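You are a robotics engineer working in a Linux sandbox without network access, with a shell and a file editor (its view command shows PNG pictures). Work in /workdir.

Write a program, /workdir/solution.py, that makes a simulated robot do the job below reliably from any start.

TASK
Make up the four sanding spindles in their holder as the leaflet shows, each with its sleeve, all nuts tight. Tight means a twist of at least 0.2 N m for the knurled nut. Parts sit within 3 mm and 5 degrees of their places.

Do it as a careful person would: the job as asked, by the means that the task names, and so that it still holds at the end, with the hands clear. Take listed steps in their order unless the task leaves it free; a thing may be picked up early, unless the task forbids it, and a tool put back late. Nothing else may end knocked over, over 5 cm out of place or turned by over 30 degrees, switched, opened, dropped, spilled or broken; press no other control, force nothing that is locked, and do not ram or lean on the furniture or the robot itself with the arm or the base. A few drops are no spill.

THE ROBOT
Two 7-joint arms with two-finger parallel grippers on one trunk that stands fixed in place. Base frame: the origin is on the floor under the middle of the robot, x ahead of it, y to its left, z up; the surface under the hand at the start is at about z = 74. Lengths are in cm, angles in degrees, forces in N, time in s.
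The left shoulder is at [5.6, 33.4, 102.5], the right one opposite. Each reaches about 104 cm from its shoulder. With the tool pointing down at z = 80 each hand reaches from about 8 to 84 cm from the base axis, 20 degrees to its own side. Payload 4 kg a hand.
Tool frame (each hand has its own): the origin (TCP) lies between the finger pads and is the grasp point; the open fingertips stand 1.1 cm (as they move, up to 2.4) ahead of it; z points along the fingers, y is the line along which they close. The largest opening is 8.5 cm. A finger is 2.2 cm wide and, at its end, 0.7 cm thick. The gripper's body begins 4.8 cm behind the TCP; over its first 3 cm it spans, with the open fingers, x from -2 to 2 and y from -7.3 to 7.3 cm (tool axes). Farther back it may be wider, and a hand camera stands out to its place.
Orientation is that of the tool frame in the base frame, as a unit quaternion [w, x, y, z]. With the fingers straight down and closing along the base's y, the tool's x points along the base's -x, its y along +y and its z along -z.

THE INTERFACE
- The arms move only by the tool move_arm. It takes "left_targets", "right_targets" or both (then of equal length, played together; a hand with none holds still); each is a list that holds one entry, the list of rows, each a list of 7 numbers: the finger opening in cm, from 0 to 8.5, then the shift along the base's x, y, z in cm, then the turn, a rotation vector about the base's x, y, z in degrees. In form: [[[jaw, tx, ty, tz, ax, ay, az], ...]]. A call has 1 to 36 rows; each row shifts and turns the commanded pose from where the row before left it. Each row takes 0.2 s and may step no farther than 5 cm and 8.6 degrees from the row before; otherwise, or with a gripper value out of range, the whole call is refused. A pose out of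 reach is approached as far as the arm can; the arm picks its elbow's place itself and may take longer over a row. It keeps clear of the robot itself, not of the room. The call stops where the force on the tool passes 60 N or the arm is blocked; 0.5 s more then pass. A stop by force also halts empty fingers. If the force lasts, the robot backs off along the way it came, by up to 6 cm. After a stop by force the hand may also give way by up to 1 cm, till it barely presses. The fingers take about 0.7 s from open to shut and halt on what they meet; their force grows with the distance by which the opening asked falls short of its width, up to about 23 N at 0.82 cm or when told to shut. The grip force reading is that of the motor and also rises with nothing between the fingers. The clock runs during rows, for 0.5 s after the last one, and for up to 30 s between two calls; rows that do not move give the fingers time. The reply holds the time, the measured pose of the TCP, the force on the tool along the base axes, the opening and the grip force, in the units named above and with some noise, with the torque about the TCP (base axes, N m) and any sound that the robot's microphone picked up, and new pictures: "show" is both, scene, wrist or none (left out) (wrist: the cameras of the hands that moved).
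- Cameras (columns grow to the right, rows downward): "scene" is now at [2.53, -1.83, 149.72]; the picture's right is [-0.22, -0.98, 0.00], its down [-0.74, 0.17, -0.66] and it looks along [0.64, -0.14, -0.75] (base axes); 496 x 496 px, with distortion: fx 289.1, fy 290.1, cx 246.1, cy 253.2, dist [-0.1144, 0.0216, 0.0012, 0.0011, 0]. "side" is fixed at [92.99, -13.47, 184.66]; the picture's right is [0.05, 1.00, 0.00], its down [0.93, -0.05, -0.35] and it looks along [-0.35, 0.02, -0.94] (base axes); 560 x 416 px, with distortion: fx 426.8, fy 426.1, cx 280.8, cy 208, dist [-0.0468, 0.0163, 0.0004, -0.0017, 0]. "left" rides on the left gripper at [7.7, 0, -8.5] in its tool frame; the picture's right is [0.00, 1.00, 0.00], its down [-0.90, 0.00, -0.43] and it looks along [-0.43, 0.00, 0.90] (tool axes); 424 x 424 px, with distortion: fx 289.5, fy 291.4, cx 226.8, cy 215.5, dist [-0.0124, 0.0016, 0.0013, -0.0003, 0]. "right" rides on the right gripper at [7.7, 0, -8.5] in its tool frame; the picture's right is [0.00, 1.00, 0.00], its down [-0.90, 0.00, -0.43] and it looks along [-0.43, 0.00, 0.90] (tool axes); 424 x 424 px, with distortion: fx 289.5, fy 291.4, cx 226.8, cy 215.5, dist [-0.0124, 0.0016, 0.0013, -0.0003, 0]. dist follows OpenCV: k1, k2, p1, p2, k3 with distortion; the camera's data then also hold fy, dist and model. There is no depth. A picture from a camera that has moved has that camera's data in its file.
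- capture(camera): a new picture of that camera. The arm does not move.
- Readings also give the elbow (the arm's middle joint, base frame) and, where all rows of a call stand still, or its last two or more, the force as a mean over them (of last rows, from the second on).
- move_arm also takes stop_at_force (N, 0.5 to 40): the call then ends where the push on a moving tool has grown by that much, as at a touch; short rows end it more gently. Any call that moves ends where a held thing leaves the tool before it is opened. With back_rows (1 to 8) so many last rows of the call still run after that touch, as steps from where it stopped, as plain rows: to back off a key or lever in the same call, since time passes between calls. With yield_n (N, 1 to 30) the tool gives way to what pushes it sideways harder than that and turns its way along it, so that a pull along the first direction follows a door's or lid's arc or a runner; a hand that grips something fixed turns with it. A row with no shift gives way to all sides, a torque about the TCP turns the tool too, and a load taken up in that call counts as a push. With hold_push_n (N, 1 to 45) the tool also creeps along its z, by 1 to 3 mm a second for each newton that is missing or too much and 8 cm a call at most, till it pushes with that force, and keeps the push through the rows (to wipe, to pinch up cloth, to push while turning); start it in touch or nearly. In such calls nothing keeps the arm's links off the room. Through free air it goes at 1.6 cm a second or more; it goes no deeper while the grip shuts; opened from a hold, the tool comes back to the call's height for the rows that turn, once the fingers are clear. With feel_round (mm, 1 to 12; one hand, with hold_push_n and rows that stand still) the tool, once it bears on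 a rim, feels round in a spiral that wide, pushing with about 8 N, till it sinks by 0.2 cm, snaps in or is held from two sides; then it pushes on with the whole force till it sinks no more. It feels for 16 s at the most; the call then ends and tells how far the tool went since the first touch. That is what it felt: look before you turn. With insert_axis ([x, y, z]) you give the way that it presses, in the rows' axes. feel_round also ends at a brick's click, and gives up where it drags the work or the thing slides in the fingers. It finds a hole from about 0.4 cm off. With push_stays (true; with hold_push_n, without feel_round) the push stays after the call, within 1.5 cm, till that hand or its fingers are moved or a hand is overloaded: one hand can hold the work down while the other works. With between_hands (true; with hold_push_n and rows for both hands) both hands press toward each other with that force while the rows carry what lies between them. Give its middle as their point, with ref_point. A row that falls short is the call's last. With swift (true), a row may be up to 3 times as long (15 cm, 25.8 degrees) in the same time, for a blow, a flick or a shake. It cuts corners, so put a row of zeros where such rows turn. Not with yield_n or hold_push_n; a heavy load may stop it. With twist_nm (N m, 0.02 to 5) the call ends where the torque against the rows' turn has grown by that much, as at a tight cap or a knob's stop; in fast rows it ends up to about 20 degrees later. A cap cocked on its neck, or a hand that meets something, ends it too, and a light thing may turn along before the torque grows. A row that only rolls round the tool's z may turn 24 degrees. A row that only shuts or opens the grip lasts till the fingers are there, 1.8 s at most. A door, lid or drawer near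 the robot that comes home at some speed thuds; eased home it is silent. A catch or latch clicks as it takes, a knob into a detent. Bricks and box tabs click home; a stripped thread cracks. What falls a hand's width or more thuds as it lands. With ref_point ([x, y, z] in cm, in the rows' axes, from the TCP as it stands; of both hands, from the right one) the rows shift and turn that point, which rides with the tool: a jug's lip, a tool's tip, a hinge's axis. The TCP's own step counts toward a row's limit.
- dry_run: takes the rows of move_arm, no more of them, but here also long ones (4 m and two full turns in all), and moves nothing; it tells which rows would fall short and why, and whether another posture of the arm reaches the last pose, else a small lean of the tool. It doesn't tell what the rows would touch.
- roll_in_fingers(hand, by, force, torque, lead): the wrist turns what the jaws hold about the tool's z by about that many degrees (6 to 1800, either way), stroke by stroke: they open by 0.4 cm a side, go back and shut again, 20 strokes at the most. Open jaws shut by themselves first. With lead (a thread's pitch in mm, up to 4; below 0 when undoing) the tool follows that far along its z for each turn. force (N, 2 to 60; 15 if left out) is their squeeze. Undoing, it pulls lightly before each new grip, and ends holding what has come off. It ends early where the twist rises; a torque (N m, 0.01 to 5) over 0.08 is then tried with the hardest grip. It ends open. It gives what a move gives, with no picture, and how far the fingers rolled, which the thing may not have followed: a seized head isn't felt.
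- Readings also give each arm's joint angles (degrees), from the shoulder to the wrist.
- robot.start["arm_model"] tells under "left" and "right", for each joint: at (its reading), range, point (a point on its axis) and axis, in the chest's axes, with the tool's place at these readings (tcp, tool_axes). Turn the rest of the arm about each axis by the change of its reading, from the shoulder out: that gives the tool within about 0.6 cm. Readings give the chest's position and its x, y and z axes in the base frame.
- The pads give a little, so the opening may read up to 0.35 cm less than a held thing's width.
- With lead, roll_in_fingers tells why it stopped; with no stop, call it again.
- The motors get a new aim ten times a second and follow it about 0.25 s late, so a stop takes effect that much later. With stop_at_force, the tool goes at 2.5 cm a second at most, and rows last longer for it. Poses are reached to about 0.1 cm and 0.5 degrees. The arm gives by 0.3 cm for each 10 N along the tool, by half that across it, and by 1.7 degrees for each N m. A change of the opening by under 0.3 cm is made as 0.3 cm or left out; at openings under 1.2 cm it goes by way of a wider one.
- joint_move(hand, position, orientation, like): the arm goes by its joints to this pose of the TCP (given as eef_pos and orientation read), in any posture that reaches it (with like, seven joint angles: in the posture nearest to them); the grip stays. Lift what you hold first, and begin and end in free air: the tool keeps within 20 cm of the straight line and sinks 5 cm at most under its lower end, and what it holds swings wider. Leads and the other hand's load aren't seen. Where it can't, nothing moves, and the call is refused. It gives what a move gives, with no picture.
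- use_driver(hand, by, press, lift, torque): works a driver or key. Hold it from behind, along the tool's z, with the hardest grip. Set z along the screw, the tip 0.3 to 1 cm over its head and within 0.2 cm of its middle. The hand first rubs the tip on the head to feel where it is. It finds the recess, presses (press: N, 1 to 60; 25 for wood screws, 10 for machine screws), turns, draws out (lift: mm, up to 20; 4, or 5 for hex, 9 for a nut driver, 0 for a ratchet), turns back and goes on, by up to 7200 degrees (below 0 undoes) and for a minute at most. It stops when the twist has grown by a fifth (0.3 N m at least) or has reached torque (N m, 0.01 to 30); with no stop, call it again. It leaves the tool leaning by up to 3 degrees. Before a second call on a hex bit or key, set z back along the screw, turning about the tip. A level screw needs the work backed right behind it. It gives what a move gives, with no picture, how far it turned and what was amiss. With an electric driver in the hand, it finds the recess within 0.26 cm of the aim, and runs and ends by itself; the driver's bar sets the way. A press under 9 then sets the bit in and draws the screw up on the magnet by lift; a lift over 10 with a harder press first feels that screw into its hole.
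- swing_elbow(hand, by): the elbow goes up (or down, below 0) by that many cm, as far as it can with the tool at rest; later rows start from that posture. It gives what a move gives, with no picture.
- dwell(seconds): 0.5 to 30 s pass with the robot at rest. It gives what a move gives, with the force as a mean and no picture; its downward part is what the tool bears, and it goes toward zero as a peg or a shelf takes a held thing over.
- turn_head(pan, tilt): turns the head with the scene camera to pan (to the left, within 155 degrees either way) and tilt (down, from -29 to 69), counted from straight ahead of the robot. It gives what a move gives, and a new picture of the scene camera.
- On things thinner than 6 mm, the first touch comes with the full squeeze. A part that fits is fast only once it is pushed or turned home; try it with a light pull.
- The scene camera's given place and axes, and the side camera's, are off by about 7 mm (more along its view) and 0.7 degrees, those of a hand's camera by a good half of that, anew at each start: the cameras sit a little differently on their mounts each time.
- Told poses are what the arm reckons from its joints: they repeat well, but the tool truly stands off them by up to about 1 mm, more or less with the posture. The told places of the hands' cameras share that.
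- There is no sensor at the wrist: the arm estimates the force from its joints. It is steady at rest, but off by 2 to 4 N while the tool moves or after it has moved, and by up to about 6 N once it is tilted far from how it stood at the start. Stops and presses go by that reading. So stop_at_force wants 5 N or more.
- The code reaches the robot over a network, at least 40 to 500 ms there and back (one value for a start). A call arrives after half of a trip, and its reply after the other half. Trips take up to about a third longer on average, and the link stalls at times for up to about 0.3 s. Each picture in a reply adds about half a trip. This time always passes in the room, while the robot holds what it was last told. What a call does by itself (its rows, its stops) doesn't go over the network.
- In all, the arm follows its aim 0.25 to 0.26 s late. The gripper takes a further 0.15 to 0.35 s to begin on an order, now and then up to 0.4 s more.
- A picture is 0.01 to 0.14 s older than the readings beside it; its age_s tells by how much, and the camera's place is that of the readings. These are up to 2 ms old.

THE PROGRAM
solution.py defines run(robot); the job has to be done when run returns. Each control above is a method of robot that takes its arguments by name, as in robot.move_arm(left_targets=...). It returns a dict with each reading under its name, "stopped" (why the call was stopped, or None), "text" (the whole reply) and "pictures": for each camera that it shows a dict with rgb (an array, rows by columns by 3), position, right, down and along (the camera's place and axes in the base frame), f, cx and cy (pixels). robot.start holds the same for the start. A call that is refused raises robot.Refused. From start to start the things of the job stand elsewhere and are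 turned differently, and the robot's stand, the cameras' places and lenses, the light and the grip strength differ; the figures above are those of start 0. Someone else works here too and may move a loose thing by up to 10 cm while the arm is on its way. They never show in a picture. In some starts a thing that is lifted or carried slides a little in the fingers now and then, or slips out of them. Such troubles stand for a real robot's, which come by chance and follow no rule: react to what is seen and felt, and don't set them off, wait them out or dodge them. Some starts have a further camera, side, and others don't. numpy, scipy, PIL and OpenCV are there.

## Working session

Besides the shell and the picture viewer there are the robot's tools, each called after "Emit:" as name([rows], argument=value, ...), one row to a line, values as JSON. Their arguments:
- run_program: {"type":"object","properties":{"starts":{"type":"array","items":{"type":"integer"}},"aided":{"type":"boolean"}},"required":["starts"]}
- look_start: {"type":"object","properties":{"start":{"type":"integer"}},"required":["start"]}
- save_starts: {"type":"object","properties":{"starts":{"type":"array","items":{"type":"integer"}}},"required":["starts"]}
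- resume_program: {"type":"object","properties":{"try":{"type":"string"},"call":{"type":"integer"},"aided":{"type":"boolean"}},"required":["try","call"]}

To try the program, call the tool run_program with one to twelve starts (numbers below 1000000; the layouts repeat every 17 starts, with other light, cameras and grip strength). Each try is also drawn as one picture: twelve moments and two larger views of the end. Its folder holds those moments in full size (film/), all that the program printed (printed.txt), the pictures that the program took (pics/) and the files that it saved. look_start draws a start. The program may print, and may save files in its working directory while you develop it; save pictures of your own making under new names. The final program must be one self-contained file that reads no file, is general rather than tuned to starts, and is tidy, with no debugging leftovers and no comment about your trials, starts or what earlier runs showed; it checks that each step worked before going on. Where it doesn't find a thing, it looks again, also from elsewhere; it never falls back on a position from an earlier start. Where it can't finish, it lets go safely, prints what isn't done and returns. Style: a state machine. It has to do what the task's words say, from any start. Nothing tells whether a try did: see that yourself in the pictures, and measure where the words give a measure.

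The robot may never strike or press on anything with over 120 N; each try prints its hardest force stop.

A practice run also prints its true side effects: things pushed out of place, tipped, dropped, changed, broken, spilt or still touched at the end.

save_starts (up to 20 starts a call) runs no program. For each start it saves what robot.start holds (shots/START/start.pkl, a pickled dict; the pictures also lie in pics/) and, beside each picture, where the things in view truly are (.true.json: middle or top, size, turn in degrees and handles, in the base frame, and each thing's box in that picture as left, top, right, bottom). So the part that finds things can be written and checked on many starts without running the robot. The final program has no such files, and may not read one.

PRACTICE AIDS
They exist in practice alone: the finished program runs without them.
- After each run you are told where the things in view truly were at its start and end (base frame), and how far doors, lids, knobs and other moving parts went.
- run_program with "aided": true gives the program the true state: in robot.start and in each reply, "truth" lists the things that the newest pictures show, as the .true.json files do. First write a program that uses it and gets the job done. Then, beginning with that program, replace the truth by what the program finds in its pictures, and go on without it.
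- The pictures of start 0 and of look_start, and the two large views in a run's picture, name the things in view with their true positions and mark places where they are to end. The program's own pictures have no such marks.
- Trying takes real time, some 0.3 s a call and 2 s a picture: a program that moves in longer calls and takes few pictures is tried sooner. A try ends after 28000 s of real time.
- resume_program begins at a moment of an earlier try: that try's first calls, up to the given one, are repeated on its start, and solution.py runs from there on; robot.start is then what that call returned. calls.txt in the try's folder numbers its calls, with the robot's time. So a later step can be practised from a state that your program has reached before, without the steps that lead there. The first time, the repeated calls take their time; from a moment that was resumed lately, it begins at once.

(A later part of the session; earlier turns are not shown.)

Emit:
run_program(starts=[0], aided=true)

```text
start 0: the program ran to its end; ended at 13 s after 6 calls; force stops 0; side effects: none; picture: runs/021_start0/film.png
truly, at the start (base frame, cm): thin sanding sleeve middle [52.8, -11.8, 76.5], turned 155.0 degrees; small sanding sleeve middle [63.2, -38.7, 76.5], turned -38.0 degrees; small rubber drum middle [55.6, -63.7, 76.5], turned -25.0 degrees; small washer middle [64.1, 24.6, 76.3], turned -92.0 degrees; medium sanding sleeve middle [73.1, -28.2, 76.5], turned 171.0 degrees; medium rubber drum middle [68.9, -62.1, 76.5], turned -45.0 degrees; medium washer middle [63.9, 18.8, 76.3], turned -92.0 degrees; large sanding sleeve middle [48.2, -26.0, 76.5], turned -55.0 degrees; large rubber drum middle [73.1, -36.5, 76.5], turned -57.0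 degrees; large washer middle [64.3, 30.9, 76.3], turned -92.0 degrees; knurled nut middle [72.0, -20.8, 74.7], turned -12.0 degrees; knurled nut middle [78.3, 15.3, 74.7], turned 112.0 degrees; knurled nut middle [52.6, 29.6, 74.7], turned 155.0 degrees; knurled nut middle [44.9, 3.3, 74.7], turned 26.0 degrees; washer stand middle [64.0, 22.4, 75.4], turned -92.0 degrees
truly, at the end (base frame, cm): thin sanding sleeve middle [52.8, -11.8, 76.5], turned 155.0 degrees; small sanding sleeve middle [63.2, -38.7, 76.5], turned -38.0 degrees; small rubber drum middle [55.6, -63.7, 76.5], turned -25.0 degrees; small washer middle [64.1, 24.6, 76.3], turned -92.0 degrees; medium sanding sleeve middle [73.1, -28.2, 76.5], turned 171.0 degrees; medium rubber drum middle [68.9, -62.1, 76.5], turned -45.0 degrees; medium washer middle [63.9, 18.8, 76.3], turned -92.0 degrees; large sanding sleeve middle [48.2, -26.0, 76.5], turned -55.0 degrees; large rubber drum middle [73.1, -36.5, 76.5], turned -57.0 degrees; large washer middle [64.3, 30.9, 76.3], turned -92.0 degrees; knurled nut middle [72.0, -20.8, 74.7], turned -12.0 degrees; knurled nut middle [78.3, 15.3, 74.7], turned 112.0 degrees; knurled nut middle [52.6, 29.6, 74.7], turned 155.0 degrees; knurled nut middle [44.9, 3.3, 74.7], turned 26.0 degrees; washer stand middle [64.0, 22.4, 75.4], turned -92.0 degrees
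```

```bash
cd /workdir; ls; wc -l src/*.py; cat dev/build.sh; cat src/p0_model.py src/p1_view.py
```

```text
dev
pics
runs
shots
solution.py
src
start0
  182 src/p0_model.py
  172 src/p1_view.py
  293 src/p2_find.py
  183 src/p3_hand.py
   91 src/p4_scene.py
   98 src/p5_plan.py
  536 src/p6_job.py
 1555 total
cd /workdir; (python3 -c "import sys; sys.path.insert(0,'dev'); from rec import *; print(src(),end='')"; for f in "$@"; do cat dev/$f.py; done) > solution.py; python3 -m pyflakes solution.py 2>/dev/null; python3 -c "import solution"; wc -l solution.py
"""Make up the four sanding spindles: drums, sleeves, washers, then the nuts.

Lengths are in cm and angles in degrees, in the robot's base frame unless said otherwise.
"""
import math
from dataclasses import dataclass, field, replace
from enum import Enum, auto

import cv2
import numpy as np
from scipy.ndimage import gaussian_filter1d, map_coordinates, maximum_filter
from scipy.optimize import least_squares
from scipy.spatial.transform import Rotation

UP = np.array([0.0, 0.0, 1.0])


def turn(axis, degrees):
    return Rotation.from_euler(axis, degrees, degrees=True).as_matrix()


def heading(degrees):
    return np.array([math.cos(math.radians(degrees)), math.sin(math.radians(degrees)), 0.0])


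def bearing(vector):
    return math.degrees(math.atan2(vector[1], vector[0]))


def apart(a, b):
    """Level distance between points."""
    return np.linalg.norm(np.asarray(a)[..., :2] - np.asarray(b)[..., :2], axis=-1)


def corners(xs, ys, zs):
    return np.array([[x, y, z] for x in xs for y in ys for z in zs], float)


# ---------------------------------------------------------------- the things of the job

@dataclass(frozen=True)
class Kind:
    family: str
    size: str
    radius: float
    height: float

    def __str__(self):
        return f"{self.size} {self.family}".strip()

    @property
    def profile(self):
        """(radius, height) of the circles whose hull is the outer shape; of a nut, that of its blue knurl."""
        r, h = self.radius, self.height
        if self.family == "drum":
            return (r - 0.15, 0.0), (r, 0.15), (r, h - 0.15), (r - 0.15, h)
        return (r, COLLAR if self.family == "nut" else 0.0), (r, h)


SIZES = ("thin", "small", "medium", "large")
DRUMS = [Kind("drum", s, r, 5.0) for s, r in zip(SIZES[1:], (1.25, 1.9, 2.5))]
SLEEVES = [Kind("sleeve", s, r, 5.0) for s, r in zip(SIZES, (0.81, 1.45, 2.1, 2.7))]
WASHERS = [Kind("washer", s, r, 0.3) for s, r in zip(SIZES[1:], (1.2, 1.85, 2.45))]
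NUT = Kind("nut", "", 1.35, 1.5)
COLLAR = 0.5            # height of the brass collar under a nut's knurl
FAMILIES = {"drum": DRUMS, "sleeve": SLEEVES, "washer": WASHERS, "nut": [NUT]}

# The holder, along its length from the thin spindle; heights are above the table.
SPINDLE_AT = np.array([0.0, 7.0, 15.0, 23.78])
FLANGE_RADII = np.array([1.0, 1.65, 2.3, 2.9])
HOLDER_ENDS, HOLDER_HALF_WIDTH = (-3.7, 28.3), 4.25
FLANGE_TOP, DRUM_TOP, SPINDLE_TIP = 3.2, 8.2, 9.6
THREAD_RUN = 0.82       # from where a nut meets the thread to its seat
STAND_BOARD, STAND_SEAT = 1.0, 2.2
LEAFLET_HALF_WIDTH, LEAFLET_HEIGHT, LEAFLET_DEPTH, LEAFLET_LEAN = 21.0, 26.5, 20.0, 26.0


@dataclass(eq=False)
class Solid:
    """A round thing of some kind: the middle of its foot, and its axis from foot to top."""
    kind: Kind
    foot: np.ndarray
    axis: np.ndarray = field(default_factory=UP.copy)
    grown: float = 0.0          # by how much its radius appears larger than the kind's
    support: float = 0.0        # share of its visible outline that a picture confirmed
    visible: float = 0.0        # share of its outline that was visible

    @property
    def middle(self):
        return self.foot + self.axis * self.kind.height / 2

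    @property
    def tilt(self):
        return math.degrees(math.acos(np.clip(self.axis[2], -1, 1)))

    @property
    def lying(self):
        return 45 < self.tilt < 135

    @property
    def upright(self):
        return self.tilt <= 45

    @property
    def half_height(self):
        """How high its middle is over what it rests on."""
        return self.kind.radius if self.lying else self.kind.height / 2

    @property
    def bottom(self):
        return self.middle - self.half_height * UP

    def moved(self, origin, axes):
        return replace(self, foot=origin + axes @ self.foot, axis=axes @ self.axis)

    def gap(self, points):
        """How far the points are from the room that it takes up, down to the table."""
        arm = points - self.middle
        radius, half = self.kind.radius, self.kind.height / 2
        if not self.lying:
            return np.maximum(np.hypot(arm[:, 0], arm[:, 1]) - radius, arm[:, 2] - half)
        return np.max([np.abs(arm @ self.axis) - half, np.abs(arm @ np.cross(UP, self.axis)) - radius,
                       arm[:, 2] - radius], axis=0)

    def points(self, margin=0.0, count=48):
        u = np.cross(self.axis, [0.6, 0.64, 0.48])
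        u /= np.linalg.norm(u)
        angle = np.arange(count)[:, None] * 2 * np.pi / count
        ring = np.cos(angle) * u + np.sin(angle) * np.cross(self.axis, u)
        return np.concatenate([self.foot + h * self.axis + (r + self.grown + margin) * ring
                               for r, h in self.kind.profile])


def resting(kind, spot, axis):
    """A part at rest on a spot: upright, lying or upside down, as the axis suggests. Only a nut has a top."""
    if abs(axis[2]) < 0.7:
        axis = heading(bearing(axis))
        return Solid(kind, spot + kind.radius * UP - axis * kind.height / 2, axis)
    return Solid(kind, spot + kind.height * UP, -UP) if kind is NUT and axis[2] < 0 else Solid(kind, spot)


# ---------------------------------------------------------------- the hand

OPEN = 8.5
CAMERA_AT = np.array([7.7, 0.0, -8.5])
CAMERA_AXES = turn("xyz", [-25.5, 0, 90])
UPPER_ARM, FOREARM, WRIST_BEHIND = 42.05, 31.45, 30.95
PAD_HALF_WIDTH, PAD_THICKNESS, PAD_LENGTH = 1.1, 0.75, 3.75


def fingertip(opening):
    """How far the fingertips stand ahead of the TCP: the fingers swing on 5.72 cm links."""
    return math.sqrt(5.72 ** 2 - (opening / 2 - 0.57) ** 2) - 3.28


def attitude(yaw, lean):
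    """Tool axes: pointing down, leaning towards the camera's side, then turned about the vertical."""
    return turn("z", yaw) @ np.diag([-1.0, 1.0, -1.0]) @ turn("y", lean)


def finger_blocks(opening):
    """Convex blocks that enclose pads and linkages, in the tool frame."""
    inner, tip = opening / 2, fingertip(opening)
    blocks = []
    for side in (-1, 1):
        pad = corners((-1.1, 1.1), (inner, inner + PAD_THICKNESS), (tip - PAD_LENGTH, tip))
        back = corners((-0.8, 0.8), (inner + 0.3, inner + 1.4), (tip - 4.5, tip - 0.6))
        links = np.r_[corners((-1.3, 1.3), (inner + 0.1, inner + 1.6), (tip - 3.9,)),
                      corners((-1.5, 1.5), (inner + 0.1, inner + 3.2), (tip - 4.8,)),
                      corners((-2.0, 2.0), (min(inner, 1.5), 7.3), (-6.5,))]
        blocks += [block * [1, side, 1] for block in (pad, back, links)]
    return blocks


def hand_points(opening):
    """Points all over the fingers, the body, the camera and the wrist, in the tool frame."""
    blocks = finger_blocks(opening) + [corners((2, 10.8), (-3.2, 3.2), (-12.5, -6.6)),
                                       corners((-4.5, 4.5), (-4.5, 4.5), (-20, -7.8)),
                                       corners((-6, 6), (-6, 6), (-37, -20))]
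    shares = np.linspace(0, 1, 5)[:, None, None, None]
    points = np.concatenate([(b[:, None] * shares + b[None] * (1 - shares)).reshape(-1, 3) for b in blocks])
    return np.unique(points.round(1), axis=0)
# ---------------------------------------------------------------- pictures

class View:
    """A picture of a hand camera. `mount` is that camera's shift and turn off its told place."""

    def __init__(self, picture, tcp, opening, mount):
        self.rgb = np.asarray(picture["rgb"], np.float32)
        self.tcp, self.opening, self.mount = np.array(tcp, float), opening, mount
        u, _, vt = np.linalg.svd(np.column_stack([picture[k] for k in ("right", "down", "along")]))
        self.tool = u @ vt @ CAMERA_AXES.T
        self.focus = np.array([picture["f"], picture.get("fy", picture["f"])])
        self.centre = np.array([picture["cx"], picture["cy"]])
        self.dist = np.array(picture.get("dist", np.zeros(5)), float)
        self.place()
        self.fingers = self.cover([self.tcp + b @ self.tool.T for b in finger_blocks(opening)], 2)
        self._sort_colours()

    def place(self, mount=None):
        mount = self.mount if mount is None else mount
        self.eye = self.tcp + self.tool @ (CAMERA_AT + CAMERA_AXES @ mount[:3])
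        self.axes = self.tool @ CAMERA_AXES @ Rotation.from_rotvec(np.radians(mount[3:])).as_matrix()

    def project(self, points):
        local = (np.asarray(points, float) - self.eye) @ self.axes
        flat = np.clip(local[..., :2] / np.maximum(local[..., 2:], 0.05), -2.5, 2.5)
        x, y = flat[..., 0], flat[..., 1]
        k1, k2, p1, p2, k3 = self.dist
        r2 = np.minimum(x * x + y * y, 1.5)
        gain = 1 + r2 * (k1 + r2 * (k2 + r2 * k3))
        bent = np.stack([x * gain + 2 * p1 * x * y + p2 * (r2 + 2 * x * x),
                         y * gain + 2 * p2 * x * y + p1 * (r2 + 2 * y * y)], -1)
        return bent * self.focus + self.centre

    def onto(self, pixels, z):
        """Where the rays through these pixels meet the level z; rays that are too flat are cut short."""
        matrix = np.array([[self.focus[0], 0, self.centre[0]], [0, self.focus[1], self.centre[1]], [0, 0, 1]])
        flat = cv2.undistortPoints(np.asarray(pixels, float).reshape(-1, 1, 2), matrix, self.dist)[:, 0]
        rays = np.c_[flat, np.ones(len(flat))] @ self.axes.T
        return self.eye + rays * (self.eye[2] - z) / np.maximum(-rays[:, 2:], 0.2)

    def cover(self, solids, margin=0):
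        """Mask of the pixels that the hulls of these sets of points cover."""
        mask = np.zeros(self.rgb.shape[:2], np.uint8)
        for points in solids:
            cv2.fillConvexPoly(mask, cv2.convexHull(np.int32(self.project(points).round())), 1)
        return grow(mask, margin)

    def sample(self, image, pixels, outside=0.0):
        return map_coordinates(np.asarray(image, np.float32), [pixels[..., 1], pixels[..., 0]], order=1, cval=outside)

    def lay_flat(self, images, grid):
        """The images as they fall on a level grid of points."""
        pixels = self.project(grid).astype(np.float32)
        return [cv2.remap(np.asarray(image, np.float32), pixels, None, cv2.INTER_LINEAR) for image in images]

    def _sort_colours(self):
        """Sorts the pixels by their colour relative to the table top, the commonest pale dull colour."""
        logs = np.log(cv2.GaussianBlur(self.rgb, (0, 0), 0.8) + 4)
        tones = np.dstack([logs[..., 0] - logs[..., 1], logs[..., 2] - logs[..., 1], logs.mean(2)])
        some = tones[~self.fingers][::7]
        some = some[some[:, 2] > np.median(some[:, 2]) - 0.5]
        votes, reds, blues = np.histogram2d(some[:, 0], some[:, 1], bins=40, range=[[-0.2, 0.3], [-0.4, 0.1]])
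        i, j = np.unravel_index(cv2.GaussianBlur(votes, (0, 0), 1.5).argmax(), votes.shape)
        near = np.hypot(some[:, 0] - reds[i], some[:, 1] - blues[j]) < 0.06
        red, blue, light = np.moveaxis(tones - np.median(some[near], axis=0), 2, 0)
        self.warmth = red - blue
        self.blue = self.warmth < -0.6
        self.red = (red + 0.8 * blue > 0.08) & (red > 0.07)
        self.dark = (light < -0.8) & ~self.blue
        self.brass = (blue + 1.2 * red < -0.17) & (red > 0) & ~self.dark
        plain = ~(self.blue | self.dark | self.brass | (red + 0.8 * blue > 0.2))
        self.wood = plain & (self.warmth > 0.22) & (red > 0.08)
        self.pale = plain & (blue - 0.5 * red > 0.075)
        self.paper = self.pale & (light > 0.05)
        self.table = plain & (np.abs(red) < 0.08) & (np.abs(blue + 0.02) < 0.09)

    def colour_of(self, family):
        return {"drum": self.dark & ~self.red, "sleeve": self.red, "washer": self.pale,
                "nut": self.blue | self.dark & (self.warmth < -0.25)}[family]

    def contrast(self, family):
        """Images of which one at least rises from a part of this family to its surroundings."""
        red, green, blue = np.moveaxis(self.rgb, 2, 0)
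        if family == "drum":
            return [green]
        if family == "sleeve":
            return [2.25 * green - red - blue]
        if family == "nut":
            ratio = 60 * np.log((red + 10) / (blue + 10))     # cut off, so that a wall in shade counts like the top
            return [np.maximum(ratio - np.median(ratio[self.table]), -27)]
        return [3 * (red - blue), -0.4 * green] if family == "washer" else [3 * (red - blue)]


def grow(mask, margin):
    mask = np.asarray(mask, np.uint8)
    if margin:
        mask = cv2.dilate(mask, cv2.getStructuringElement(cv2.MORPH_ELLIPSE, (2 * margin + 1,) * 2))
    return mask.astype(bool)


def level_grid(low, high, cell, z):
    xs, ys = (np.arange(a, b, cell) for a, b in zip(low, high))
    return np.stack(np.meshgrid(xs, ys, [z], indexing="ij"), -1)[:, :, 0]


def outline(view, points, count=80):
    """Spots along the outline of a convex solid, their pixels, and the outward normals there."""
    pixels = view.project(points)
    hull = cv2.convexHull(pixels.astype(np.float32), returnPoints=False)[:, 0]
    hull = np.append(hull, hull[0])
    run = np.r_[0, np.cumsum(np.linalg.norm(np.diff(pixels[hull], axis=0), axis=1))]
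    stops = np.linspace(0, run[-1], count, endpoint=False)
    spots = np.column_stack([np.interp(stops, run, points[hull, k]) for k in range(3)])
    pixels = view.project(spots)
    normals = (np.roll(pixels, -1, 0) - np.roll(pixels, 1, 0))[:, ::-1] * [1, -1]
    normals /= np.linalg.norm(normals, axis=1, keepdims=True) + 1e-9
    return spots, pixels, normals * np.sign(((pixels - pixels.mean(0)) * normals).sum())


def find_edges(view, images, pixels, normals, reach):
    """Along each normal: how far out the steepest rise of the images lies, and how steep it is."""
    steps = np.arange(-reach - 2, reach + 2.01, 0.25)
    profiles = [view.sample(image, pixels[:, None] + steps[:, None] * normals[:, None]) for image in images]
    slope = 4 * gaussian_filter1d(profiles, 3, axis=2, order=1, mode="nearest").max(0)
    peak = slope[:, 8:-8].argmax(1) + 8
    before, at, after = (slope[np.arange(len(peak)), peak + k] for k in (-2, 0, 2))
    offset = steps[peak] + 0.5 * np.clip(0.5 * (before - after) / np.minimum(before - 2 * at + after, -1e-6), -1, 1)
    return offset, np.where((peak > 8) & (peak < len(steps) - 9), at, 0.0)


def in_sight(view, pixels, hidden, border=5):
    size = np.array(view.rgb.shape[1::-1])
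    return ((pixels > border) & (pixels < size - 1 - border)).all(-1) & (view.sample(hidden, pixels, 1) < 0.5)


def fit_solid(view, solid, hidden, slack, reach=(4, 3, 2), yaw=0.0):
    """Moves a solid until its outline lies on edges of the picture.

    `slack` tells how far x, y, z, the tilts about x and y, and the radius may be off at the outset;
    x points along `yaw`. With x along a lying solid, the first tilt is its turn on the table.
    """
    images = view.contrast(solid.kind.family)
    if solid.kind is NUT and not solid.upright:
        hidden = hidden | grow(view.brass, 1)
    slack = np.array(slack, float) * [1, 1, 1, math.radians(1), math.radians(1), 1]
    axes = turn("z", yaw)
    hinges = np.array([np.cross(axes[:, 1], solid.axis), axes[:, 1]])
    change, fitted = np.zeros(6), solid
    for width in reach:
        spots, pixels, normals = outline(view, fitted.points())
        seen = in_sight(view, pixels, hidden)
        offset, steepness = find_edges(view, images, pixels, normals, width)
        found = seen & (steepness > 3)
        if found.sum() < 8:
            return replace(solid, support=0.0, visible=seen.mean())
        arm = spots - fitted.middle
        radial = arm - np.outer(arm @ fitted.axis, fitted.axis)
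        radial /= np.linalg.norm(radial, axis=1, keepdims=True) + 1e-9
        motions = [*axes.T, np.cross(hinges[0], arm), np.cross(hinges[1], arm), radial]
        jacobian = np.column_stack([((view.project(spots + 1e-3 * m) - pixels) * normals).sum(1) * 1e3
                                    for m in motions]) * slack
        wanted, rest = offset + jacobian @ change, offset
        for spread in np.geomspace(width, 0.6, 8):
            weight = found / (1 + (rest / spread) ** 2) ** 2
            change = np.linalg.solve(jacobian.T * weight @ jacobian + np.eye(6), jacobian.T * weight @ wanted)
            rest = wanted - jacobian @ change
        moved = change * slack
        axis = Rotation.from_rotvec(moved[3:5] @ hinges).apply(solid.axis)
        fitted = replace(solid, foot=solid.middle + axes @ moved[:3] - axis * solid.kind.height / 2, axis=axis,
                         grown=solid.grown + moved[5], visible=seen.mean(),
                         support=(found & (np.abs(rest) < 1.2)).sum() / seen.sum())
    return fitted
```

```bash
cd /workdir; cat src/p2_find.py src/p3_hand.py
```

```text
# ---------------------------------------------------------------- finding things in pictures

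MAP_LOW, MAP_HIGH = np.array([15.0, -100.0]), np.array([110.0, 60.0])


@dataclass
class Frame:
    """A place on the table and a direction: `origin` lies on the table top, x points along `yaw`."""
    origin: np.ndarray
    yaw: float

    def to_base(self, points):
        return self.origin + np.asarray(points, float) @ turn("z", self.yaw).T

    def from_base(self, points):
        return (np.asarray(points, float) - self.origin) @ turn("z", self.yaw)


def match_pattern(views, masks, z, pattern, size, widest_turn):
    """Best place and turn of a level pattern at height z in the views, with its score of up to 1.

    `masks(view)` gives boolean images; `pattern(u, v)` gives as many images of weights.
    """
    cell = 0.33
    grid = level_grid(MAP_LOW, MAP_HIGH, cell, z)
    flats = np.array([view.lay_flat([~view.fingers, *(m & ~view.fingers for m in masks(view))], grid)
                      for view in views]).sum(0)
    half = int(size / cell)
    layers = [np.pad(layer / np.maximum(flats[0], 1), half) for layer in flats[1:]]
    offsets = np.mgrid[-half:half + 1, -half:half + 1] * cell

    def attempt(yaw):
        c, s, _ = heading(yaw)
        weights = pattern(c * offsets[0] + s * offsets[1], c * offsets[1] - s * offsets[0])
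        score = sum(cv2.matchTemplate(layer, np.float32(w), cv2.TM_CCORR) for layer, w in zip(layers, weights))
        best = np.unravel_index(score.argmax(), score.shape)
        return score[best] / sum(w[w > 0].sum() for w in weights), yaw, best

    _, rough, _ = max(attempt(yaw) for yaw in range(-widest_turn, widest_turn, 5))
    score, yaw, best = max(attempt(yaw) for yaw in np.arange(rough - 3, rough + 3.1, 0.5))
    return Frame(grid[best].copy(), yaw), score


def find_holder(views, table):
    """The holder's frame: the origin lies under the thin spindle, x points to the large one."""
    middle = sum(HOLDER_ENDS) / 2

    def pattern(u, v):
        u = u + middle
        gap = np.min([np.hypot(u - at, v) - r for at, r in zip(SPINDLE_AT, FLANGE_RADII)], axis=0)
        block = (u > HOLDER_ENDS[0]) & (u < HOLDER_ENDS[1]) & (np.abs(v) < HOLDER_HALF_WIDTH)
        return [(block & (gap > 0)) - 2.0 * (gap < 0), 3.0 * (gap < 0) - 1.0 * (gap > 0) * (np.abs(v) < 5)]

    frame, score = match_pattern(views, lambda view: (view.wood, view.pale), table + FLANGE_TOP, pattern, 17, 180)
    return Frame(frame.to_base([-middle, 0, -FLANGE_TOP]), frame.yaw) if score > 0.55 else None


def find_leaflet(views, table):
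    """The leaflet's frame: the origin is the middle of its front edge, x points to its back."""
    def pattern(u, v):
        span = np.abs(v) < LEAFLET_HALF_WIDTH
        edge = span & (u > 0) & (u < 1.5)
        before = (u > -1.5) & (u < 0) & span
        beside = (u > -1.5) & (u < 1.0) & ~span & (np.abs(v) < LEAFLET_HALF_WIDTH + 3)
        return [1.0 * edge + 0.1 * (span & (u > 1.5) & (u < 8)) - before - beside, 0.3 * (before | beside)]

    frame, score = match_pattern(views, lambda view: (view.paper, view.table), table, pattern, 25, 50)
    return frame if score > 0.4 else None


def blobs(view, family, hidden):
    """Contours of the patches that have the colour of this family."""
    if family == "drum":
        mask = view.dark & ~grow(view.red, 1)
    elif family == "sleeve":
        mask = cv2.morphologyEx(np.uint8(view.red), cv2.MORPH_CLOSE, np.ones((3, 3))) > 0
    elif family == "nut":
        mask = view.blue | grow(view.brass, 2)
    else:
        mask = view.pale & ~grow(view.blue, 3)
    contours, _ = cv2.findContours(np.uint8(mask & ~hidden), cv2.RETR_EXTERNAL, cv2.CHAIN_APPROX_NONE)
    contours = [c for c in contours if len(c) > 16]
    if family == "sleeve":      # the thin far rim may show with gaps
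        contours += [cv2.convexHull(c) for c in contours]
    return [c[:, 0] for c in contours]


def inscribed(view, contour, low, high):
    """Feet and radii of the widest upright cylinders between two levels that fit inside a contour."""
    cell = 0.08
    shapes = [view.onto(contour, z)[:, :2] for z in (low, high)]
    start = shapes[0].min(0) - 2 * cell
    size = np.int32((shapes[0].max(0) - start) / cell) + 3
    if size.max() * cell > 45 or apart(start, view.eye) > 2 * (view.eye[2] - low):
        return []
    room = np.inf
    for shape in shapes:
        pad = 50
        canvas = np.zeros(size + 2 * pad, np.uint8)
        cv2.fillPoly(canvas, [np.int32(((shape - start) / cell + pad).round())[:, ::-1]], 1)
        room = np.minimum(room, cv2.distanceTransform(canvas, cv2.DIST_L2, 5)[pad:-pad, pad:-pad] * cell)
    room = cv2.GaussianBlur(room, (0, 0), 1)
    found = []
    for peak in sorted(np.argwhere((room > 0.45) & (room < 3.3) & (room == maximum_filter(room, 19))), key=lambda p: -room[tuple(p)]):
        foot = np.r_[start + peak * cell, low]
        if all(apart(foot, other) > radius for other, radius in found):
            found.append((foot, room[tuple(peak)]))
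    return found


def own_colour(view, solid, hidden):
    """The share of the pixels just inside the visible outline that have this part's colour."""
    _, pixels, normals = outline(view, solid.points())
    inside = (pixels - 1.75 * normals)[in_sight(view, pixels, hidden)]
    return view.sample(view.colour_of(solid.kind.family), inside).mean() if len(inside) else 0.0


def colour_fits(view, solid, hidden):
    """Whether the pixels just inside the outline look like this part, and those outside like the bench."""
    _, pixels, normals = outline(view, solid.points())
    seen = in_sight(view, pixels, hidden)
    outside = np.r_[(pixels + 5 * normals)[seen], (pixels + 12 * normals)[seen]]
    least = 0.3 if solid.kind is NUT and not solid.upright else 0.6     # blue blurs away next to brass
    return (seen.sum() >= 8 and own_colour(view, solid, hidden) > least
            and view.sample(view.table | view.wood, outside).mean() > 0.33)


def on_stand(view, washer):
    """Whether the stand's wood shows around the washer; less will do if a peg shows in its bore."""
    bore = view.project(replace(washer, grown=0.2 - washer.kind.radius).points(count=8))
    has_peg = np.percentile(view.sample(view.warmth, bore), 75) > 0.08
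    return view.sample(view.wood, view.project(washer.points(1.2))).mean() > (0.05 if has_peg else 0.18)


def collar_shows(view, nut):
    """The share of brass where the nut's collar should be."""
    collar = view.cover([replace(nut, kind=Kind("collar", "", 0.85, COLLAR)).points()])
    return (view.brass & collar).sum() / (collar.sum() + 1)


def find_upright(view, table, hidden):
    """The parts that stand upright in a picture, on the table or (washers) on their stand."""
    found = []
    for family, seat in (("drum", 0), ("sleeve", 0), ("nut", 0), ("washer", 0), ("washer", STAND_SEAT)):
        kinds, z = FAMILIES[family], table + seat
        collar = COLLAR if family == "nut" else 0.0
        for contour in blobs(view, family, hidden):
            for foot, radius in inscribed(view, contour, z + collar, z + kinds[0].height):
                solid = nearest_size(Solid(kinds[0], foot - collar * UP), radius)
                if abs(solid.grown) > 0.6:
                    continue
                solid = fit_solid(view, solid, hidden, (0.5, 0.5, 0, 0, 0, 0.5))
                solid = nearest_size(solid, solid.kind.radius + solid.grown)
                if (abs(solid.grown) < 0.22 and solid.support > 0.65 and solid.visible > 0.55
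                        and colour_fits(view, solid, hidden)
                        and (family != "washer" or on_stand(view, solid) == (seat > 0))
                        and (family != "nut" or collar_shows(view, resting(NUT, solid.foot, -UP)) < 0.2)):
                    found.append(solid)
    return distinct(found)


def overlap(one, other):
    return apart(one.middle, other.middle) < 0.8 * (one.kind.radius + other.kind.radius)


def distinct(parts):
    """Of parts that are readings of one and the same thing, the best supported."""
    kept = []
    for part in sorted(parts, key=lambda part: -part.support * part.visible ** 0.5 * part.kind.radius):
        if not any(overlap(part, other) for other in kept):
            kept.append(part)
    return kept


def fit_on_table(view, part, hidden):
    return fit_solid(view, part, hidden, (0.3, 0.3, 0, 6 if part.lying else 0, 0, 0.1), yaw=bearing(part.axis))


def find_fallen(view, kind, table, hidden):
    """The parts of this kind that lie on their sides on the table, and nuts that are upside down."""
    found, size = [], math.hypot(2 * kind.radius, kind.height)
    shifts = level_grid((-0.9, -0.9), (1, 1), 0.15, 0).reshape(-1, 3)
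    axes = [heading(yaw) for yaw in range(0, 180, 15)]
    if kind is NUT:
        axes += [-axis for axis in axes + [UP]]

    def merit(part):
        """A nut's collar must show unless it points away from the camera."""
        if part.support < 0.75 or part.visible < 0.7 or abs(part.grown) > 0.13:
            return 0.0
        brass = collar_shows(view, part) if kind is NUT else 0.0
        sight = (view.eye - part.middle) / np.linalg.norm(view.eye - part.middle)
        return part.support + brass if kind is not NUT or brass > 0.08 or sight @ part.axis > 0.3 else 0.0

    for contour in blobs(view, kind.family, hidden):
        (x, y), sides, _ = cv2.minAreaRect(np.float32(view.onto(contour, table + kind.radius)[:, :2]))
        spot = np.array([x, y, table])
        if (not 0.6 * size < math.hypot(*sides) < 2 * size or apart(spot, view.eye) > 1.5 * (view.eye[2] - table)
                or any(apart(spot, other.middle) < size / 2 for other in found)):
            continue
        fits = []
        for axis in axes:
            guess = resting(kind, spot, axis)
            fits.append(fit_on_table(view, replace(guess, foot=guess.foot + best_shift(view, [guess], hidden, shifts)), hidden))
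        best = max(fits, key=merit)
        if merit(best) and colour_fits(view, best, hidden):
            found.append(best)
    return found


def nearest_size(solid, radius):
    kind = min(FAMILIES[solid.kind.family], key=lambda k: abs(k.radius - radius))
    return replace(solid, kind=kind, grown=radius - kind.radius)


def flanges(holder):
    return [Solid(Kind("flange", size, radius, 0.0), holder.to_base([at, 0, FLANGE_TOP]))
            for size, radius, at in zip(SIZES, FLANGE_RADII, SPINDLE_AT)]


def best_shift(view, solids, hidden, shifts):
    """That one of the shifts which puts the solids' outlines on the strongest steps of contrast."""
    score = np.zeros(len(shifts))
    for solid in solids:
        spots, _, normals = outline(view, solid.points(), 40)
        pixels = view.project(spots + shifts[:, None])
        rise = np.max([view.sample(image, pixels + 2 * normals) - view.sample(image, pixels - 2 * normals)
                       for image in view.contrast(solid.kind.family)], axis=0)
        score += (np.clip(rise, -10, 40) * in_sight(view, pixels, hidden)).sum(1)
    return shifts[score.argmax()]


def sight_flanges(view, holder, hidden):
    """The pixels of the middles of those flanges that show well, by spindle."""
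    expected = flanges(holder)
    shift = best_shift(view, expected, hidden, level_grid((-1.6, -1.6), (1.65, 1.65), 0.1, 0).reshape(-1, 3))
    fits = [fit_solid(view, replace(f, foot=f.foot + shift), hidden, (0.3, 0.3, 0, 0, 0, 0.1), (4, 2, 2)) for f in expected]
    return {k: view.project(f.middle) for k, f in enumerate(fits) if f.visible > 0.8 and f.support > 0.6}


def calibrate(sightings, holder, height_slack):
    """Fits the holder's frame and the hand cameras' mounts to sightings (view, pixels of flanges).

    The mounts are corrected in place; each view may be a little off, as the arm's told pose is.
    """
    mounts = list({id(view.mount): view.mount for view, _ in sightings}.values())
    slack = np.r_[2, 2, height_slack, 3, np.tile([0.3, 0.3, 0.3, 0.35, 0.35, 0.35], len(mounts)),
                  np.full(3 * len(sightings), 0.04)]

    def unpack(x):
        x = x * slack
        split = 4 + 6 * len(mounts)
        return Frame(holder.origin + x[:3], holder.yaw + x[3]), x[4:split].reshape(-1, 6), x[split:].reshape(-1, 3)

    def misfit(x):
        frame, errors, shifts = unpack(x)
        middles = np.array([f.middle for f in flanges(frame)])
        off = []
        for (view, seen), shift in zip(sightings, shifts):
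            view.place(next(e for e, mount in zip(errors, mounts) if mount is view.mount))
            off.append((view.project(middles[list(seen)] + shift) - list(seen.values())).ravel() / 0.25)
        off = np.concatenate(off)
        return np.r_[off / (1 + (off / 2) ** 2) ** 0.25, x]

    frame, errors, _ = unpack(least_squares(misfit, np.zeros(len(slack))).x)
    for mount, error in zip(mounts, errors):
        mount[:] = error
    for view, _ in sightings:
        view.place()
    return frame


def track(view, part, hidden):
    """The part where a picture shows it close to its known place, else None."""
    fitted = fit_on_table(view, replace(part, grown=0.0), hidden)
    good = fitted.support > 0.75 and fitted.visible > 0.55 and abs(fitted.grown) < 0.13
    return fitted if good and colour_fits(view, fitted, hidden) else None


def has_gone(view, part, hidden):
    """Whether a picture shows the part's place without it."""
    seen = in_sight(view, outline(view, part.points())[1], hidden)
    return seen.mean() > 0.6 and own_colour(view, replace(part, grown=-0.15), hidden) < 0.2


def find_on_spindle(view, seat, rise, hidden):
    """The part, if it shows on its seat or up to `rise` above it."""
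    shift = best_shift(view, [seat], hidden, np.arange(0, rise, 0.1)[:, None] * UP)
    for foot, play, tilt in ((seat.foot, 0.06, 0), (seat.foot + shift, 0.2, 8)):
        part = fit_solid(view, replace(seat, foot=foot), hidden, (play, play, 0.3, tilt, tilt, 0.05))
        if part.support > 0.6 and own_colour(view, part, hidden) > 0.5:
            return part
    return None
# ---------------------------------------------------------------- the arms

TOUCH = 6.0     # N


class Trouble(Exception):
    """A step did not go as it should."""


@dataclass(frozen=True)
class Pose:
    """A pose of the TCP. The yaw is not wrapped, so it also tells how far the wrist is wound."""
    at: np.ndarray
    yaw: float
    lean: float = 0.0

    @property
    def axes(self):
        return attitude(self.yaw, self.lean)

    @property
    def wrist(self):
        return self.at - WRIST_BEHIND * self.axes[:, 2]

    def at_height(self, z):
        return replace(self, at=np.array([*self.at[:2], z]))

    def towards(self, other, share):
        return Pose(*(a + (b - a) * share for a, b in ((self.at, other.at), (self.yaw, other.yaw), (self.lean, other.lean))))


class Link:
    """The robot with its latest readings."""

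    def __init__(self, robot):
        self.robot, self.reply = robot, robot.start

    def call(self, control, **arguments):
        self.reply = getattr(self.robot, control)(**arguments)
        return self.reply


class Hand:
    """One arm. Rows are steps from the commanded pose, so that pose is kept track of here."""

    def __init__(self, link, name):
        self.link, self.name = link, name
        self.side = 1 if name == "left" else -1
        self.shoulder = np.array(link.reply["chest position"]) + [5.6, 33.4 * self.side, 0]
        self.mount = np.zeros(6)
        self.jaw = OPEN
        self.resync()

    def read(self, what):
        return self.link.reply[f"{self.name}_{what}"]

    @property
    def position(self):
        return np.array(self.read("eef_pos"), float)

    @property
    def axes(self):
        w, x, y, z = self.read("orientation")
        return Rotation.from_quat([x, y, z, w]).as_matrix()

    @property
    def opening(self):
        return min(max(self.read("opening"), 0.0), OPEN + 0.1)

    @property
    def pose(self):
        axes = self.axes
        yaw = math.degrees(math.atan2(-axes[0, 1], axes[1, 1]))
        by_joint = self.yaw_at(self.position, 165 - self.read("joint angles")[6])
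        return Pose(self.position, yaw + 360 * round((by_joint - yaw) / 360), math.degrees(math.asin(axes[2, 0])))

    def yaw_at(self, point, winding):
        """The yaw at which the wrist is wound so far; at 180 the camera is on the side away from the shoulder."""
        return bearing(point - self.shoulder) + self.side * winding

    def winding(self, pose):
        return self.side * (pose.yaw - self.yaw_at(pose.at, 0))

    def reaches(self, pose):
        """Whether the arm takes this pose elbow up, clear of its joints' ends and of a straight shoulder or wrist."""
        line = pose.wrist - self.shoulder
        span = np.linalg.norm(line)
        if not (26.5 < span < 71.3 and 20 < self.winding(pose) < 320):
            return False
        rise = math.asin(line[2] / span) + math.acos((UPPER_ARM ** 2 + span ** 2 - FOREARM ** 2) / (2 * UPPER_ARM * span))
        forearm = line - UPPER_ARM * (math.cos(rise) * heading(bearing(line)) + math.sin(rise) * UP)
        bend = math.acos(np.clip(forearm @ pose.axes[:, 2] / FOREARM, -1, 1))
        return math.degrees(rise) < 86 and 20 < math.degrees(bend) < 112

    def within_reach(self, pose):
        """The pose, with the least change of lean that brings it into reach."""
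        leaning = (replace(pose, lean=pose.lean + change) for change in sorted(range(-40, 41, 4), key=abs))
        return next((other for other in leaning if self.reaches(other)), pose)

    def yaw_along(self, yaw, point):
        """That one of the yaws along a line at which the wrist is wound most comfortably."""
        return yaw + 180 * round((self.yaw_at(point, 150) - yaw) / 180)

    def resync(self):
        self.aim, self.aim_axes = self.position, self.axes

    def send(self, rows, **options):
        """Plays rows of shift and turn; True if they ran to their end."""
        for first in range(0, len(rows), 36):
            batch = rows[first:first + 36]
            targets = {f"{self.name}_targets": [[[float(self.jaw), *map(float, row)] for row in batch]]}
            reply = self.link.call("move_arm", **targets, **options)
            if reply["stopped"] or "out of reach" in reply["text"]:
                self.resync()
                return False
            for row in batch:
                self.aim = self.aim + row[:3]
                self.aim_axes = Rotation.from_rotvec(row[3:], degrees=True).as_matrix() @ self.aim_axes
        return True

    def go(self, *poses, step=3.0, **options):
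        """Goes in straight lines through the poses; True if it got there."""
        rows, here, axes = [], replace(self.pose, at=self.aim), self.aim_axes
        for goal in poses:
            swing = math.hypot(goal.yaw - here.yaw, goal.lean - here.lean)
            count = max(1, math.ceil(np.linalg.norm(goal.at - here.at) / step), math.ceil(swing / 7))
            for k in range(1, count + 1):
                next_axes = here.towards(goal, k / count).axes
                rows.append(np.r_[(goal.at - here.at) / count, Rotation.from_matrix(next_axes @ axes.T).as_rotvec(degrees=True)])
                axes = next_axes
            here = goal
        return self.send(rows, **options)

    def must_go(self, *poses, **options):
        if not self.go(*poses, **options):
            raise Trouble(f"the {self.name} hand stopped: {self.link.reply['stopped'] or 'out of reach'}")

    def shift(self, by, step=3.0, **options):
        count = max(1, math.ceil(np.linalg.norm(by) / step))
        return self.send([np.r_[np.asarray(by, float) / count, 0, 0, 0]] * count, **options)

    def settle(self, pose, tolerance=0.04):
        """Takes out what the joints' friction leaves between the measured pose and this one."""
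        for _ in range(4):
            off = pose.at - self.position
            twist = Rotation.from_matrix(pose.axes @ self.axes.T).as_rotvec(degrees=True)
            if np.linalg.norm(off * [1, 1, 0.4]) < tolerance and np.linalg.norm(twist[:2]) < 0.4:
                return
            if np.linalg.norm(off) > 1 or np.linalg.norm(twist) > 4 or not self.send([0.7 * np.r_[off, twist]]):
                raise Trouble(f"the {self.name} hand is not where it should be")

    def touch_down(self, depth, step):
        """Goes down by this much at most; True if it met something. A stop that doesn't repeat was noise."""
        bottom, last = self.aim[2] - depth, np.inf
        while not self.shift((bottom - self.aim[2]) * UP, step, stop_at_force=TOUCH):
            if self.aim[2] > last - 0.1 or self.aim[2] <= bottom:
                return True
            last, step = self.aim[2], min(step, 0.1)
        return False

    def set_jaw(self, opening):
        self.jaw = min(opening, OPEN)
        self.shift(np.zeros(3))

    def lift_elbow(self):
        """Keeps the elbow above the line from shoulder to wrist; most strictly where it would stand out."""
        line, elbow = self.pose.wrist - self.shoulder, np.array(self.read("elbow")) - self.shoulder
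        outwards = self.side * elbow @ np.cross(UP, line) / np.linalg.norm(line[:2])
        if abs(outwards) > 7 or outwards > 3 and self.side * elbow[1] > -3:
            self.link.call("swing_elbow", hand=self.name, by=25)
            self.resync()

    def unwind_shoulder(self):
        """Leaves the mirrored posture of the shoulder, in which the arm can't reach inwards."""
        first, second, third, *rest = self.read("joint angles")
        if abs(first) > 80 and abs(third) > 80:
            self.link.call("joint_move", hand=self.name, position=self.read("eef_pos"), orientation=self.read("orientation"),
                           like=[first - math.copysign(180, first), -second, third - math.copysign(180, third), *rest])
            self.resync()

    def look(self):
        picture = self.link.robot.capture(camera=self.name)["pictures"][self.name]
        return View(picture, self.position, self.opening, self.mount)
```

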